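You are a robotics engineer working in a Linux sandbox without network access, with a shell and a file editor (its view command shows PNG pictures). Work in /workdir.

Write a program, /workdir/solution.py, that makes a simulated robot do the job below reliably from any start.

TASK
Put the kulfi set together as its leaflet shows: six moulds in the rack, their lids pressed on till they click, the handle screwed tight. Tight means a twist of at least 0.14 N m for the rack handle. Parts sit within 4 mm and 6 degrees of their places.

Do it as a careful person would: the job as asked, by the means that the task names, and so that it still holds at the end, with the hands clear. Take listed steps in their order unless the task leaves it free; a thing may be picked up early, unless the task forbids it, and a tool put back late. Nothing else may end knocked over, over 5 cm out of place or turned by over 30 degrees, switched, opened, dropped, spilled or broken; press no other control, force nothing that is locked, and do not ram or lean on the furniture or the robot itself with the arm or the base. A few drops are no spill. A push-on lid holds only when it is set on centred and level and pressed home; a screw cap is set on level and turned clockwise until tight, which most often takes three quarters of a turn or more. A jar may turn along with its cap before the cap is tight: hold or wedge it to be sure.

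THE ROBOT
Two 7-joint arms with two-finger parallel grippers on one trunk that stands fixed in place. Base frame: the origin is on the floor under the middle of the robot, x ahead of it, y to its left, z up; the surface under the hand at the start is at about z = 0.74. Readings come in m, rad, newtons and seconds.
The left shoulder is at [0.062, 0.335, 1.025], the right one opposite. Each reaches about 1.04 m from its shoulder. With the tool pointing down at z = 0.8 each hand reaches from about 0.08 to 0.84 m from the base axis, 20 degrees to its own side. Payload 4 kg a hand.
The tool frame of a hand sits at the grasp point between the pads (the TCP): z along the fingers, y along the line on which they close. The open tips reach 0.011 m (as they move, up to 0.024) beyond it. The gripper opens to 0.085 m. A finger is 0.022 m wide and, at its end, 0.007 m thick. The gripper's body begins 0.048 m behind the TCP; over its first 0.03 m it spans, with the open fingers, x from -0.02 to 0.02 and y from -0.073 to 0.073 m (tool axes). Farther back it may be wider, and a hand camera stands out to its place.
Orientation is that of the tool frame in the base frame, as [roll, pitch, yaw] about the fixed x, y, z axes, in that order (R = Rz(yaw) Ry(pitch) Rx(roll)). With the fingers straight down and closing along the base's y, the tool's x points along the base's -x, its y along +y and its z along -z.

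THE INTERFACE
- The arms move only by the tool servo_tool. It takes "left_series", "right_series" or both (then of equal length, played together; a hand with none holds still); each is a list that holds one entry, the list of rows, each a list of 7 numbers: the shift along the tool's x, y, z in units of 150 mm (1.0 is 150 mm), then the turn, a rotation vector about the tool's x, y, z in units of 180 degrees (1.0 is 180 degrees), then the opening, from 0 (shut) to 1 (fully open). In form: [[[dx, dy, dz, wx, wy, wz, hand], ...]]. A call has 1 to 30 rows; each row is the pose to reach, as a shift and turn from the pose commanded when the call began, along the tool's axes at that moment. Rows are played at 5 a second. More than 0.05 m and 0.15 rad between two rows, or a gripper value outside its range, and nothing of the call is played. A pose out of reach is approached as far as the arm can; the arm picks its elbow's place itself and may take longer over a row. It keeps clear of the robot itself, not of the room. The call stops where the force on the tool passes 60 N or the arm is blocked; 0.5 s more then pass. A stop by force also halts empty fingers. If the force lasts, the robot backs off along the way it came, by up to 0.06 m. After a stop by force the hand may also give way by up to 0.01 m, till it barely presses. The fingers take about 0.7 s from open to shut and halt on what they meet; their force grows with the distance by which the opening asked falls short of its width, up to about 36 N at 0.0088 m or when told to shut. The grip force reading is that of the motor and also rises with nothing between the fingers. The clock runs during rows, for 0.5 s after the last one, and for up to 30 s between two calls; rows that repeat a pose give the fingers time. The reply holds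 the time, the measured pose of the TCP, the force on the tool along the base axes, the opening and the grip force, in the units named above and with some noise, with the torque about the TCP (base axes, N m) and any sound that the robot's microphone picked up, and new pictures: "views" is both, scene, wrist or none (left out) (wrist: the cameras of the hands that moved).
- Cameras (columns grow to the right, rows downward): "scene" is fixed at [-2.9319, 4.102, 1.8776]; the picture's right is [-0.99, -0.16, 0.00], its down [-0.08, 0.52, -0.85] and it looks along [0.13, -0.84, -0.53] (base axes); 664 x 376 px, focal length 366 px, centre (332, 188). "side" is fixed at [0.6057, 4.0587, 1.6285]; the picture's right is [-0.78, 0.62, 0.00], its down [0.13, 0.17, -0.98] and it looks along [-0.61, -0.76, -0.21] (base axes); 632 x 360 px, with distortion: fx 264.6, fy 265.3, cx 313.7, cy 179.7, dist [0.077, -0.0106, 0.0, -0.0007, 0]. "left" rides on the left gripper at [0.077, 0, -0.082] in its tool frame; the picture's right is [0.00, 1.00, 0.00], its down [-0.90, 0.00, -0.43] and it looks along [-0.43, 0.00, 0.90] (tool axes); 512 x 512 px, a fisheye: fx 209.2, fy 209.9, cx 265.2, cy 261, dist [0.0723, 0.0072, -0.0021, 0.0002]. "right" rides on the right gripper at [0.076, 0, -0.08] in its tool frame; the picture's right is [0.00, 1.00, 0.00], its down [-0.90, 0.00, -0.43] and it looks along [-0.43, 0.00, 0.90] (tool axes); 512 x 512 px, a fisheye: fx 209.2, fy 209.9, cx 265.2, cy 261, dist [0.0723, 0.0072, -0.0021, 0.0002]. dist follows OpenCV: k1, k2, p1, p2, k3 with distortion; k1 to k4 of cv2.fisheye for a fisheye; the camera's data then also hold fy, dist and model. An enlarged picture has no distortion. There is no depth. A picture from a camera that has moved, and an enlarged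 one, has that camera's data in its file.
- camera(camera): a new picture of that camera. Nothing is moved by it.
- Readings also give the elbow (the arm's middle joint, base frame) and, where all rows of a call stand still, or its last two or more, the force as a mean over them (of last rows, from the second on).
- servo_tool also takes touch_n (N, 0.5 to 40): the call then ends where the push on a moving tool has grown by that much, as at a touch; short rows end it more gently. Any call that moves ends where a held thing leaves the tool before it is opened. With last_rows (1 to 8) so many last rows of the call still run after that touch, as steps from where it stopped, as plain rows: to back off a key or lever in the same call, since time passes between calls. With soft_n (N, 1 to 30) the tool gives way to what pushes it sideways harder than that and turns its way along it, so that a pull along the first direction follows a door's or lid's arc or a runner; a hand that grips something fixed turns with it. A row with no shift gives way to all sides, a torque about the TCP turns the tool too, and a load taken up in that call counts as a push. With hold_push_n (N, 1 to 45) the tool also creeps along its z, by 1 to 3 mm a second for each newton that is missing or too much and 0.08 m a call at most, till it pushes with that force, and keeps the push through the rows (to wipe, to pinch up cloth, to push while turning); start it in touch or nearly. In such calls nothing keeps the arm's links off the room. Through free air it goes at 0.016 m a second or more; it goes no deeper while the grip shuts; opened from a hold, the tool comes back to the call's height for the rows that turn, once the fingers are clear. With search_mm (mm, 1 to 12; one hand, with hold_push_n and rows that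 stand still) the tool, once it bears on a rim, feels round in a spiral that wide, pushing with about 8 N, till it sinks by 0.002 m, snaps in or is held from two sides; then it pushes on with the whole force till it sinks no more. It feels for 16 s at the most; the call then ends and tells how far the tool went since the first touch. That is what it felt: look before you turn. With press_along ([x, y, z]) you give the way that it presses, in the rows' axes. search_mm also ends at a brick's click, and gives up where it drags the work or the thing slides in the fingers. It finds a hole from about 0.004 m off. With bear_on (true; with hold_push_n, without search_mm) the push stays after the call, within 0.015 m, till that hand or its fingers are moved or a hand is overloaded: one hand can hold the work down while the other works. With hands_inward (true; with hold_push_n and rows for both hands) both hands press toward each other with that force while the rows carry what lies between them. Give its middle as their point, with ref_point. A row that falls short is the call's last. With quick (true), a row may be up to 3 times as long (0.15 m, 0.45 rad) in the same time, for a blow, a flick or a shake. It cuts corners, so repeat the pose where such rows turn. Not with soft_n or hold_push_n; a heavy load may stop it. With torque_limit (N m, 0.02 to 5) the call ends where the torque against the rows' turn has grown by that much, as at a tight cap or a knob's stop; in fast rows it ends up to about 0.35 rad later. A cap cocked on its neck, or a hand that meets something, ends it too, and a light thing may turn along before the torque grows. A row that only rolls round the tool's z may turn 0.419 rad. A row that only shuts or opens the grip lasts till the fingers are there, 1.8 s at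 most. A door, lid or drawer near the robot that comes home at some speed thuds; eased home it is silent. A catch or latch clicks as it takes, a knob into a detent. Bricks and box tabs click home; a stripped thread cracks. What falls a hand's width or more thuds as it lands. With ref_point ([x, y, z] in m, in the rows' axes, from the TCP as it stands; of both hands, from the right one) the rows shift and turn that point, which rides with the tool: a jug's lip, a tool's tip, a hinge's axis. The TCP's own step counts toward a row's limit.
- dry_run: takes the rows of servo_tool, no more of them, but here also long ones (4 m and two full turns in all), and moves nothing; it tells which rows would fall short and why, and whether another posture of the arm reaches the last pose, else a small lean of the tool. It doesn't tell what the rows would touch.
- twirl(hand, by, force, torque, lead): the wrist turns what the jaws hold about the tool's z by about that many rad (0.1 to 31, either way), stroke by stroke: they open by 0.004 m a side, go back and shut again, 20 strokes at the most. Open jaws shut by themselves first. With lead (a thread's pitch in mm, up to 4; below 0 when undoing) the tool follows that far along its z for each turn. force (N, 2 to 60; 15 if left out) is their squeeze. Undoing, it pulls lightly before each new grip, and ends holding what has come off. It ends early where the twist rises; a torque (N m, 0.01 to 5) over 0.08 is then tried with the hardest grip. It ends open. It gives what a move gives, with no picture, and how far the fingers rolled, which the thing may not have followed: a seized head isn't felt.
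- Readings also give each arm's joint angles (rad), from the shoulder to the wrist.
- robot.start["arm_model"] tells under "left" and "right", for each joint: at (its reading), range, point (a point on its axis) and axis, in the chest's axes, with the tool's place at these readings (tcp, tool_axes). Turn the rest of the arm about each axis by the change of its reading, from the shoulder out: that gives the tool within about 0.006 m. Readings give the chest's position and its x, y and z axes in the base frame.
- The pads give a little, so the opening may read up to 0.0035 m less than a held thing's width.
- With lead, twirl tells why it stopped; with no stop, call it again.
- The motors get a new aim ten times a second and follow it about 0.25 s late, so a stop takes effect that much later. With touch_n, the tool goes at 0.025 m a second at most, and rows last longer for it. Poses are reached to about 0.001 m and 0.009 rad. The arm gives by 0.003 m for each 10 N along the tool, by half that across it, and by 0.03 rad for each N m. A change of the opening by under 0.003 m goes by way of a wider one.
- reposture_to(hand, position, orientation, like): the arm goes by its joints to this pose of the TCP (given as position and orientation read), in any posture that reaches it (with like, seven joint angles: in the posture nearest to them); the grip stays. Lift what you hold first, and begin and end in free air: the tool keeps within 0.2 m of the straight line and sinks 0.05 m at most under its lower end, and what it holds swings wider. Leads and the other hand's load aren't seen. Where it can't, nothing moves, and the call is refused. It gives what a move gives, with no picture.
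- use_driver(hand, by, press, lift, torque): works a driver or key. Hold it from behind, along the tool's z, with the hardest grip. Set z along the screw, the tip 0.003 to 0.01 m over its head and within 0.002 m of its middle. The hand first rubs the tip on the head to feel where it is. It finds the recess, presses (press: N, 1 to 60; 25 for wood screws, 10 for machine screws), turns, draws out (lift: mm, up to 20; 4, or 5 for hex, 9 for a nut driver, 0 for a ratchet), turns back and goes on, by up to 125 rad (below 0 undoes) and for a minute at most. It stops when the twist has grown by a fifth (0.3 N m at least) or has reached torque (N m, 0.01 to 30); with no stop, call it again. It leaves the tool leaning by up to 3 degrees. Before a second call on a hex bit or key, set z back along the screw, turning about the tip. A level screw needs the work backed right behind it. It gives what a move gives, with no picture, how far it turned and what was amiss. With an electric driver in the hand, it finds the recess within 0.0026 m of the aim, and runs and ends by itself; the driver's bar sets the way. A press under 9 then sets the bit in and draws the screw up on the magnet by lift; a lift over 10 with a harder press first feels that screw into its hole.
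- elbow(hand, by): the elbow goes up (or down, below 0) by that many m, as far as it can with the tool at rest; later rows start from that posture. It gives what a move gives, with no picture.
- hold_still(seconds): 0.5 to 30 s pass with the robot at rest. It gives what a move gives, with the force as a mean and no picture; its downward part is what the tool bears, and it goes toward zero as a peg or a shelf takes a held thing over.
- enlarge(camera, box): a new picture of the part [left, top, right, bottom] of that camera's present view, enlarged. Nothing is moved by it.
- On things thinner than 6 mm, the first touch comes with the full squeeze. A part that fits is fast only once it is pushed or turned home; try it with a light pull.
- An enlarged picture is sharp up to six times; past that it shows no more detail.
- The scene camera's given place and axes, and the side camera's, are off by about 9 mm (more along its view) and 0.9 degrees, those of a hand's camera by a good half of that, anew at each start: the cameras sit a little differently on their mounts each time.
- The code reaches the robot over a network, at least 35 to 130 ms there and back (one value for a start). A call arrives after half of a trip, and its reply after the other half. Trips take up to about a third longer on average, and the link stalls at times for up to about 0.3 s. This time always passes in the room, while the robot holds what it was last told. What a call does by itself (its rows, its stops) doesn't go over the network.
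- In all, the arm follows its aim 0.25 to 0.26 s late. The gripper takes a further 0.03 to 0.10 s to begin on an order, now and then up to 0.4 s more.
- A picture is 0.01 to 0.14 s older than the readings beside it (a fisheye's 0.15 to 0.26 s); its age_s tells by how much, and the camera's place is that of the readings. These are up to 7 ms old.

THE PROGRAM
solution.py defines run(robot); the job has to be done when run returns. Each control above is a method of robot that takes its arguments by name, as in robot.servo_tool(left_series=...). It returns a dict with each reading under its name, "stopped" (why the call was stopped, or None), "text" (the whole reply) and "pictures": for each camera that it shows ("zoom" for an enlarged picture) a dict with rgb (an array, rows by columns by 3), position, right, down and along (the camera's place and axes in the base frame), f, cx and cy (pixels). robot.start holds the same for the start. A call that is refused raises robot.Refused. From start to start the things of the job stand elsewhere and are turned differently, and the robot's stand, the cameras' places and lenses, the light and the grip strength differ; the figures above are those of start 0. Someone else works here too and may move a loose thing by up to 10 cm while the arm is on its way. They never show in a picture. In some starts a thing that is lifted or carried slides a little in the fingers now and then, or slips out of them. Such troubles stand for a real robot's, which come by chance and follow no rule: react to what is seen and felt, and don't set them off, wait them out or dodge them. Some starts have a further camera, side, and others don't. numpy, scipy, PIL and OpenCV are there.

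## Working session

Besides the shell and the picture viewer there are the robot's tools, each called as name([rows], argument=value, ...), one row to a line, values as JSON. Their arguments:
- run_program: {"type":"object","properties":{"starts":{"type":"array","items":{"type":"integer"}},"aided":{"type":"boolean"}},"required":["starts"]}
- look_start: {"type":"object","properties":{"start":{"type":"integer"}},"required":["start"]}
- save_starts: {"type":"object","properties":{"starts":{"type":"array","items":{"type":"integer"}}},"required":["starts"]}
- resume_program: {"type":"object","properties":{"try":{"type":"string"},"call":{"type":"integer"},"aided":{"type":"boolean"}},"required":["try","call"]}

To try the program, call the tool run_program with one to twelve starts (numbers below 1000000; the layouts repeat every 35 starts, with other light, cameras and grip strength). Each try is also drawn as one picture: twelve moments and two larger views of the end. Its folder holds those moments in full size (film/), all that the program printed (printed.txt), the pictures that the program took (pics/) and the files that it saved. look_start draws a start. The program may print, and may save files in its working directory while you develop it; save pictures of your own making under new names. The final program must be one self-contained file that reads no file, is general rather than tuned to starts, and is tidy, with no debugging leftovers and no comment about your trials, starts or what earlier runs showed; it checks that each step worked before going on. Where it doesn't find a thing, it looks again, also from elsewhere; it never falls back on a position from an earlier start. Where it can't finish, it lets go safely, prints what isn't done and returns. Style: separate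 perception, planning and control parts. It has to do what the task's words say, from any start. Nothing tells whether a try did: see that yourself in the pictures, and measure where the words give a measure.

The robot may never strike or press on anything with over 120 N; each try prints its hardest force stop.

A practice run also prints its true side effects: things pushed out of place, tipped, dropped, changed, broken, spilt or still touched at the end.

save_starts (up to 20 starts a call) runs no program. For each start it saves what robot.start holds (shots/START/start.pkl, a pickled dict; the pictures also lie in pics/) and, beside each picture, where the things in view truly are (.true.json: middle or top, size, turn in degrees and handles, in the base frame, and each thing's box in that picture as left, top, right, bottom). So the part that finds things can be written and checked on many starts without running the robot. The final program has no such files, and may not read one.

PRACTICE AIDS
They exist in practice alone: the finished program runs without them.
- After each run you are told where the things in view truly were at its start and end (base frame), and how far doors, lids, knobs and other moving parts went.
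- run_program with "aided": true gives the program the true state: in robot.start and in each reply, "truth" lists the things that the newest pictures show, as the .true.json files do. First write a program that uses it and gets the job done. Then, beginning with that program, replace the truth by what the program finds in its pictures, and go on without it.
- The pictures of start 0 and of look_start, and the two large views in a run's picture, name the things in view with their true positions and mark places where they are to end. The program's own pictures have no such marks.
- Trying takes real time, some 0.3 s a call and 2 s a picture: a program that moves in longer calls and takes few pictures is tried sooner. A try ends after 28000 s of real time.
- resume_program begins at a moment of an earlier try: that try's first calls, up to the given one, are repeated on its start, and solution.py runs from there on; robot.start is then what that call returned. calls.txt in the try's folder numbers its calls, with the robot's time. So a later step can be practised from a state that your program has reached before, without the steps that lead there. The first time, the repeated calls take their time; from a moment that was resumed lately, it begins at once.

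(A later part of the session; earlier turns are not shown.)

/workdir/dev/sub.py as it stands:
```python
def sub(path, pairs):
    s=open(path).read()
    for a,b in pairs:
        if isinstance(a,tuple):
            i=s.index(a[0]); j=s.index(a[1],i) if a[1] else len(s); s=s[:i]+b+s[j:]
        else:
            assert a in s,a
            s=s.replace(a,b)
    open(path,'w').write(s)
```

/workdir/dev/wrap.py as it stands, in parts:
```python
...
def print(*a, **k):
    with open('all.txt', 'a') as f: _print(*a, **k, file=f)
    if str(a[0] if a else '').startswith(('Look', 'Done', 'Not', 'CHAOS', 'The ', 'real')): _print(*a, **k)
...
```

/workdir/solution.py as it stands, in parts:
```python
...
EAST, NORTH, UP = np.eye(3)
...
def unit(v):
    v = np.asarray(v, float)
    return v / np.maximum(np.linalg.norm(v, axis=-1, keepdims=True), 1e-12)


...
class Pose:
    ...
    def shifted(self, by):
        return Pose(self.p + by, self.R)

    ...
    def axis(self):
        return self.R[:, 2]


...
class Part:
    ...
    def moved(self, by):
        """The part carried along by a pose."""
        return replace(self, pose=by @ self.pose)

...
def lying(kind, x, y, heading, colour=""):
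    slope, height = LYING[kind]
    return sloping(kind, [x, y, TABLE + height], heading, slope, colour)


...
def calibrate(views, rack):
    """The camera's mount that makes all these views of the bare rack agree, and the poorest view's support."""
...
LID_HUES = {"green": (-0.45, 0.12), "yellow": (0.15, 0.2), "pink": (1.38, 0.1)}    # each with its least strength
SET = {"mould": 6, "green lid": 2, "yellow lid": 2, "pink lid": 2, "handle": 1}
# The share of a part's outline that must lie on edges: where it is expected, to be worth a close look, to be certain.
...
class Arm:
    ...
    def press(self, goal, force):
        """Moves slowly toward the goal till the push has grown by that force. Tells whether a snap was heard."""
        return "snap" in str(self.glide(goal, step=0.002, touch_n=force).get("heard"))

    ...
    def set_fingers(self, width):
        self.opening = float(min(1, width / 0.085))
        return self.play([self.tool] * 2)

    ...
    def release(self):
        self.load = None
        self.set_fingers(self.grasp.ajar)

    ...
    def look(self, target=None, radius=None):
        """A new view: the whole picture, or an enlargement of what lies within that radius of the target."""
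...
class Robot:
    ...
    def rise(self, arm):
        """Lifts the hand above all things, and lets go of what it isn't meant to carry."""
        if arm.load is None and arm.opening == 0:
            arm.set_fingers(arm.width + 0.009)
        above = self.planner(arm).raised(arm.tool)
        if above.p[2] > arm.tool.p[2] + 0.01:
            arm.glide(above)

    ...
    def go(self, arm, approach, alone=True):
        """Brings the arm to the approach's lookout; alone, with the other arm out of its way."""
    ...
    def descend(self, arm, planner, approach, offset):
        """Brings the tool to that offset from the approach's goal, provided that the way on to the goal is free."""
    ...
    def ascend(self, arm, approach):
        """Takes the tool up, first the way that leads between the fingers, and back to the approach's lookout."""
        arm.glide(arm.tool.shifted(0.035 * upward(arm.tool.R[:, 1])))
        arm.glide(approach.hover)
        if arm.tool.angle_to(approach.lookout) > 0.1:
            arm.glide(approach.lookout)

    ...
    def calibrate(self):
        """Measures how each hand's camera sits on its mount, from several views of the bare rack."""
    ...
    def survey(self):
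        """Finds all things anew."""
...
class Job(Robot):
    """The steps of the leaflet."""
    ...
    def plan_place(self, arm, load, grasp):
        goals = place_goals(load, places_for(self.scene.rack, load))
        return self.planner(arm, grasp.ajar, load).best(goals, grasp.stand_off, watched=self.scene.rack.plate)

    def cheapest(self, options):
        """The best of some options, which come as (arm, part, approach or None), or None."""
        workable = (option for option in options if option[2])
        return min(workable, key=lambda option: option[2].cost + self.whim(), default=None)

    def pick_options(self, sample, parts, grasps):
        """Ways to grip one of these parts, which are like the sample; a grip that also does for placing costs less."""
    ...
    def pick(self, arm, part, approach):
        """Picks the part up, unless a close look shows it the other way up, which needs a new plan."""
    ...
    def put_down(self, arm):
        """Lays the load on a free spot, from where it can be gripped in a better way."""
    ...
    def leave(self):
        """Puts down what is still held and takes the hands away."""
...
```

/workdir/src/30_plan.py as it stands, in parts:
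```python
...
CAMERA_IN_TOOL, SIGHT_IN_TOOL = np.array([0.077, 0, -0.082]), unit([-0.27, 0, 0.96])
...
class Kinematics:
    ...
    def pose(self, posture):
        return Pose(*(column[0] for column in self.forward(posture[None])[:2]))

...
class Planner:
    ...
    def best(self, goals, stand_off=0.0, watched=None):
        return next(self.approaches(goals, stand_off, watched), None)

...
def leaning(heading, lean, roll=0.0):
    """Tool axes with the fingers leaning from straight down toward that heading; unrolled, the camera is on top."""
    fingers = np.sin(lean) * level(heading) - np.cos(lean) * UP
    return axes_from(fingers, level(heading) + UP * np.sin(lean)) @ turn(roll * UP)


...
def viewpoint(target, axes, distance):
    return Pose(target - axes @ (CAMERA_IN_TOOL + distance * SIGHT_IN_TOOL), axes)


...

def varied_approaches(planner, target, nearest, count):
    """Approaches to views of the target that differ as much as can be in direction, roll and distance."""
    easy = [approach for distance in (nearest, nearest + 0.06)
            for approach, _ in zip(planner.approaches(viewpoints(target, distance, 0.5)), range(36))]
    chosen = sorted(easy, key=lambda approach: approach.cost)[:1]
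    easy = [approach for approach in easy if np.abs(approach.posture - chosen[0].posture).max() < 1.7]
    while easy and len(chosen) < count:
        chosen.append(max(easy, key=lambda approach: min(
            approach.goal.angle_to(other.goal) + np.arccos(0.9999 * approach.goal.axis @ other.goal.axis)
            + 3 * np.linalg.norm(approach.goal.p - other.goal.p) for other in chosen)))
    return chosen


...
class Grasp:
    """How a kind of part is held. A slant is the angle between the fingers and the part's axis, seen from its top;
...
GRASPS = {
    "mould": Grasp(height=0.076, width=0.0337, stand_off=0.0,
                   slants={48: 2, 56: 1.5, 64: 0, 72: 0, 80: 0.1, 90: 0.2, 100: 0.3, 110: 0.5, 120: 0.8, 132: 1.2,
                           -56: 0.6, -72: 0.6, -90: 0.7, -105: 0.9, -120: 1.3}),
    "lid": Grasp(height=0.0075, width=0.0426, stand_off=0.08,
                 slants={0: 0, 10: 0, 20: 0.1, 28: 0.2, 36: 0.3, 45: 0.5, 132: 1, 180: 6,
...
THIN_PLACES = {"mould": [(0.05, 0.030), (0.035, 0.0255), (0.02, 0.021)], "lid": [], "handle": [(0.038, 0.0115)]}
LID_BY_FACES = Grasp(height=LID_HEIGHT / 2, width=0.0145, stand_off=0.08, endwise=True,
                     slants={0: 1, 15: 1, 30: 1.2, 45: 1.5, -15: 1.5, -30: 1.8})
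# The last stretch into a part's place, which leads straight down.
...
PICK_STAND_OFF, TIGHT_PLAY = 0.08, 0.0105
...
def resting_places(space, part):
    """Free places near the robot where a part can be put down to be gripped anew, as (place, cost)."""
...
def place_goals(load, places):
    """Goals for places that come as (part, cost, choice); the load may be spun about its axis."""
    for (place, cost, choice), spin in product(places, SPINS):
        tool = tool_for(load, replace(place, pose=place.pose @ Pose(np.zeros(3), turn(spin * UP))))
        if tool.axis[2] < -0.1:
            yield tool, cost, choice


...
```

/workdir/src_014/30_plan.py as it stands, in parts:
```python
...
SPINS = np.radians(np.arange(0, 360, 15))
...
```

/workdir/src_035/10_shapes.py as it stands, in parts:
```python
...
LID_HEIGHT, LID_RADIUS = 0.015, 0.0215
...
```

```bash
cd /workdir && cat > dev/ed.py <<'E'
from sub import sub
sub('/workdir/src/30_plan.py',[
('''LID_BY_FACES = Grasp(height=LID_HEIGHT / 2, width=0.0145, stand_off=0.08, endwise=True,
                     slants={0: 1, 15: 1, 30: 1.2, 45: 1.5, -15: 1.5, -30: 1.8})''',
'''LID_BY_FACES = replace(GRASPS["lid"], width=0.0145, endwise=True,
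                       slants={0: 2, 10: 2, 20: 2, 28: 2, 36: 2, 45: 2, -15: 2.5, -30: 2.5})'''),
])
E
cd dev; python ed.py; time timeout 570 python w16.py "range(150)" edge up flat handle
```

```text
5 9 handle NONE handle [ 0.845 -0.495  0.755] [-1.  -0.1  0. ] wall 0.043 leaflet [ 0.066 -0.464] rack [ 0.276 -0.316] []
21 23 edge NONE yellow lid [ 0.836 -0.424  0.762] [-0.9  0.5  0. ] wall 0.066 leaflet [ 0.024 -0.246] rack [ 0.285 -0.229] []
21 23 up NONE yellow lid [ 0.836 -0.424  0.747] [ 0. -0. -1.] wall 0.066 leaflet [ 0.024 -0.246] rack [ 0.285 -0.229] []
21 23 flat NONE yellow lid [ 0.836 -0.424  0.747] [0. 0. 1.] wall 0.066 leaflet [ 0.024 -0.246] rack [ 0.285 -0.229] []
51 32 handle NONE handle [ 0.787 -0.106  0.755] [-0.  1.  0.] wall 0.384 leaflet [-0.12   0.023] rack [0.119 0.003] []
65 9 edge NONE yellow lid [ 0.678 -0.155  0.762] [0.1 1.  0. ] wall 0.383 leaflet [-0.141 -0.147] rack [0.109 0.024] []
116 31 edge NONE yellow lid [ 0.904 -0.407  0.762] [ 1.  -0.3  0. ] wall 0.085 leaflet [ 0.039 -0.245] rack [ 0.281 -0.269] []
116 31 up NONE yellow lid [ 0.904 -0.407  0.747] [ 0. -0. -1.] wall 0.085 leaflet [ 0.039 -0.245] rack [ 0.281 -0.269] []
116 31 flat NONE yellow lid [ 0.904 -0.407  0.747] [0. 0. 1.] wall 0.085 leaflet [ 0.039 -0.245] rack [ 0.281 -0.269] []
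117 26 handle NONE handle [ 0.657 -0.132  0.755] [-0.3  0.9  0. ] wall 0.406 leaflet [-0.215  0.04 ] rack [0.088 0.046] []
149 34 edge NONE yellow lid [ 0.84  -0.403  0.762] [-0.1 -1.   0. ] wall 0.085 leaflet [-0.085 -0.239] rack [ 0.142 -0.282] [('handle', [-0.032, 0.039])]
148 0 handle NONE handle [ 0.776 -0.107  0.755] [-0.1 -1.   0. ] wall 0.381 leaflet [-0.128  0.023] rack [0.127 0.023] []
149 34 up NONE yellow lid [ 0.84  -0.403  0.747] [ 0. -0. -1.] wall 0.085 leaflet [-0.085 -0.239] rack [ 0.142 -0.282] [('handle', [-0.032, 0.039])]
149 34 flat NONE yellow lid [ 0.84  -0.403  0.747] [0. 0. 1.] wall 0.085 leaflet [-0.085 -0.239] rack [ 0.142 -0.282] [('handle', [-0.032, 0.039])]
[(('edge', 'NONE'), 4), (('edge', 'pick0'), 116), (('edge', 'pick1E'), 25), (('edge', 'push'), 5), (('flat', 'NONE'), 3), (('flat', 'pick0'), 145), (('flat', 'push'), 2), (('handle', 'NONE'), 4), (('handle', 'pick0'), 136), (('handle', 'pick1'), 10), (('up', 'NONE'), 3), (('up', 'pick0'), 144), (('up', 'push'), 3)]
real	4m57.373s
user	9m37.405s
sys	0m2.302s
```

```bash
cd /workdir && ls dev/*.py | tr '\n' ' '; ls *.sh; grep -l CHAOS dev/*.py; for f in $(grep -l CHAOS dev/*.py | grep -v wrap.py); do echo "== $f"; head -50 $f; done | head -150; grep -c "" runs/036_start8001/calls.txt
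```

```text
dev/base.py dev/body1.py dev/body2.py dev/c1.py dev/c2.py dev/c3.py dev/cases.py dev/chaos.py dev/collect.py dev/d1.py dev/d2.py dev/d3.py dev/d4.py dev/d5.py dev/d6.py dev/d7.py dev/d8.py dev/d9.py dev/drops.py dev/e1.py dev/e2.py dev/e3.py dev/e4.py dev/e5.py dev/ed.py dev/f1.py dev/f2.py dev/f3.py dev/f4.py dev/fake.py dev/fall.py dev/g1.py dev/g10.py dev/g11.py dev/g2.py dev/g3.py dev/g4.py dev/g5.py dev/g6.py dev/g7.py dev/g8.py dev/g9.py dev/h1.py dev/h2.py dev/h3.py dev/h4.py dev/h5.py dev/h6.py dev/k1.py dev/k2.py dev/k3.py dev/k4.py dev/k5.py dev/k6.py dev/kin.py dev/lastpics.py dev/lib.py dev/mem.py dev/mkres.py dev/mkresume.py dev/mos.py dev/o1.py dev/p1.py dev/r1.py dev/r2.py dev/r3.py dev/r4.py dev/r5.py dev/r6.py dev/rp.py dev/s1.py dev/s2.py dev/sheet.py dev/sub.py dev/t1.py dev/t2.py dev/t3.py dev/t4.py dev/t5.py dev/v1.py dev/v10.py dev/v2.py dev/v3.py dev/v4.py dev/v5.py dev/v6.py dev/v7.py dev/v8.py dev/v9.py dev/vis0.py dev/w1.py dev/w10.py dev/w11.py dev/w12.py dev/w13.py dev/w14.py dev/w15.py dev/w16.py dev/w2.py dev/w3.py dev/w4.py dev/w5.py dev/w6.py dev/w7.py dev/w8.py dev/w9.py dev/wrap.py mk.sh
mkfinal.sh
dev/chaos.py
dev/collect.py
dev/h4.py
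dev/wrap.py
== dev/chaos.py


# ---- development only: lets a few loads fall, to test the recovery
PATIENCE = 4
_line_up, _chaos = Job.line_up, {}
def line_up(self, arm, approach):
    if not _chaos:
        rnd = _chaos['rnd'] = np.random.default_rng(int(arm.robot.start['left_position'][0] * 1e4) + 1)
        _chaos.update(mould=set(rnd.choice(range(2, 7), 1, replace=False)), lid=set(rnd.choice(range(1, 7), 1, replace=False)), handle={1}, n={})
    kind, rnd = arm.load.kind, _chaos['rnd']
    _chaos['n'][kind] = _chaos['n'].get(kind, 0) + 1
    if _chaos['n'][kind] in _chaos[kind]:
        self.go(arm, approach)
        arm.glide(arm.tool.toward(approach.hover, rnd.uniform(0, 1)).shifted(rnd.normal(0, 0.02, 3) * [1, 1, 0]))
        print('CHAOS drops', arm.load.name, arm.held().middle.round(3))
        row = [0.0] * 6
        arm.robot.servo_tool(**{arm.hand + '_series': [[row + [min(1, (arm.width + 0.012) / 0.085)]] * 4 + [row + [0.0]] * 3]}, views='none')
    return _line_up(self, arm, approach)
Job.line_up = line_up
Job.screw = lambda self: self.twists.append(0.2)
== dev/collect.py


# ---- development only: CHAOS, collects views of parts that were let fall onto the rack
def _collect(robot):
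    import pickle
    job = Job(robot); rnd = np.random.default_rng(int(robot.start['left_position'][0] * 1e4) + 5); out = []
    job.calibrate(); job.survey()
    count = rnd.integers(2, 6)
    while job.scene.rack.holes.count('mould') < count: job.add('mould')
    for name in ['mould', 'green lid', 'handle', 'mould'][:4 if count < 5 else 3]:
        try:
            while not any(a.load for a in job.arms): job.fetch(name)
            arm = next(a for a in job.arms if a.load)
            rack = job.scene.rack
            if name == 'mould': places = places_for(rack, arm.load)
            else: places = [(Part(arm.load.kind, rack.plate.pose @ Pose(0.085 * UP + 0.04 * level(rnd.uniform(0, 7)))), 0, None)]
            approach = job.planner(arm, arm.grasp.ajar).best(place_goals(arm.load, places), 0.03)
            job.go(arm, approach)
            arm.glide(arm.tool.toward(approach.hover, rnd.uniform(0, 1)).shifted((rnd.normal(0, 0.015, 3) + 0.3 * (rack.plate.pose.p - arm.held().middle)) * [1, 1, 0] + 0.02 * UP))
            arm.release(); arm.glide(arm.tool.shifted(0.04 * UP))
            vertical = job.inspect_rack()
            arm = min(job.arms, key=lambda arm: -np.abs(arm.posture - PARKED[arm.hand]).max())
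            views = [vertical] + job.look_round_rack(arm, 0.28, 0.15)
            truth = robot.camera(camera=arm.hand).get('truth')
            rack = job.scene.rack
            out.append(([(v.picture, v.mount, v.tool.p, v.tool.R, v.width, v.table) for v in views], (rack.plate.pose.p, rack.plate.pose.R, rack.holes, rack.turned), name, truth,
                        [(p.kind, p.pose.p, p.pose.R, p.colour) for p in job.scene.loose]))
        except Mishap as m:
            print('CHAOS mishap', m); break
    pickle.dump(out, open('drops.pkl', 'wb')); print('cases', len(out))
def run(robot):
    global print
    _p = print; print = lambda *a, **k: _p(*a, **k) if str(a[0]).startswith(('CHAOS', 'cases')) else None
    _collect(robot)
== dev/h4.py
import pickle,glob,numpy as np,sys
np.set_printoptions(precision=3,suppress=True,linewidth=170)
for f in sorted(glob.glob('runs/01[2-7]*/printed.txt')+glob.glob('runs/02[2-9]*/printed.txt')):
    T=open(f).read()
    if 'slipped' not in T or 'CHAOS' in T: continue
    L=[l[:3] for l in pickle.load(open(f.replace('printed.txt','log.pkl'),'rb'))]
    print(f[5:18],[l[20:] for l in T.splitlines() if 'slipped' in l])
    for i,(n,a,r) in enumerate(L):
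        if isinstance(r,dict) and ('left the tool' in str(r.get('stopped'))):
            h='right' if 'right' in str(a)[:60] else 'left'
            for n2,a2,r2 in L[max(0,i-4):i+1]:
                if isinstance(r2,dict) and h+'_position' in r2 and n2 not in('enlarge','camera'): print('   ',n2,round(r2['t'],1),np.array(r2[h+'_position']),r2[h+'_grip_width'],str(r2.get('stopped'))[:30],r2.get('heard'))
578
```

```bash
cd /workdir && cat > dev/ed.py <<'E'
from sub import sub
sub('/workdir/src/30_plan.py',[
('''def varied_approaches(''','''def face_viewpoints(lid):
    """Goals from which the camera sees a face of a lid on its edge; the more squarely, the less they cost."""
    for heading, lean in product(SPINS[::2], np.radians([-35, -20, 48, 65])):
        axes = leaning(heading, lean)
        yield viewpoint(lid.middle, axes, 0.3), 8 * (1 - abs(axes @ SIGHT_IN_TOOL @ lid.pose.axis)), None


def varied_approaches('''),
])
E
(cd dev; python ed.py)
cat > dev/edge.py <<'E'


# ---- development only: CHAOS, stands lids on their edges, looks at their faces, grips them endwise
def _edge(robot):
    import pickle
    job = Job(robot); rnd = np.random.default_rng(int(robot.start['left_position'][0] * 1e4) + 5); out = []
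    job.calibrate(); job.survey()
    job.scene.rack = replace(job.scene.rack, holes=('mould',) * 6)
    job.alarmed = True
    usual = GRASPS['lid']
    for name in ['green lid', 'yellow lid', 'pink lid']:
        try:
            parts = [p for p in job.scene.loose if p.name == name]
            job.alarmed = True
            job.pick(*job.cheapest(job.pick_options(parts[0], parts, [replace(usual, slants={-45: 0})])))
            job.alarmed = True
            arm = next(a for a in job.arms if a.load)
            planner = job.planner(arm, arm.grasp.ajar)
            spot = next(resting_places(planner.space, arm.load))[0].middle
            places = [(lying('lid', *spot[:2], h, arm.load.colour), 3 * rnd.random(), None) for h in SPINS]
            ap = planner.best([(t.shifted(0.003 * UP), c + 8 * abs(t.R[2, 1]), None) for t, c, _ in place_goals(arm.load, places) if t.axis[2] < -0.6], PICK_STAND_OFF)
            job.go(arm, ap); job.descend(arm, planner, ap, 0.02 * UP); arm.press(ap.goal.shifted(-0.006 * UP), 1.5)
            lid = arm.load.moved(ap.goal.shifted(-0.003 * UP)); job.scene.loose.append(lid); arm.release(); job.ascend(arm, ap)
            for side in (1, -1):
                o = job.cheapest((a, lid, job.planner(a).best([g for g in face_viewpoints(lid) if side * (g[0].R @ SIGHT_IN_TOOL @ lid.pose.axis) > 0], watched=lid)) for a in job.arms)
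                if not o: continue
                arm = o[0]; job.rise(arm); arm.set_fingers(1); job.go(arm, o[2]); v = arm.look(lid.middle, 0.06)
                out.append(((v.picture, v.mount, v.tool.p, v.tool.R, v.width, v.table), (lid.pose.p, lid.pose.R, lid.colour)))
                print('CHAOS face', name, round(o[2].cost, 2), (unit(v.eye - lid.middle) @ lid.pose.axis).round(2))
            job.pick(*job.cheapest(job.pick_options(lid, [lid], [replace(LID_BY_FACES, play=TIGHT_PLAY)])))
            job.alarmed = True
            arm = next(a for a in job.arms if a.load); print('CHAOS endwise', arm.width)
            job.put_down(arm); lid = job.scene.loose[-1]
            job.pick(*job.cheapest(job.pick_options(lid, [lid], [usual])))
            job.alarmed = True
            arm = next(a for a in job.arms if a.load); print('CHAOS regrip', arm.width, job.plan_place(arm, arm.load, arm.grasp) is not None)
            job.put_down(arm)
        except (Mishap, TypeError, StopIteration) as m:
            print('CHAOS mishap', repr(m)); job.leave()
    pickle.dump(out, open('faces.pkl', 'wb')); print('cases', len(out))
def run(robot):
    _edge(robot)
E
cat src/*.py dev/edge.py > solution.py
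```

```text
(no output)
```

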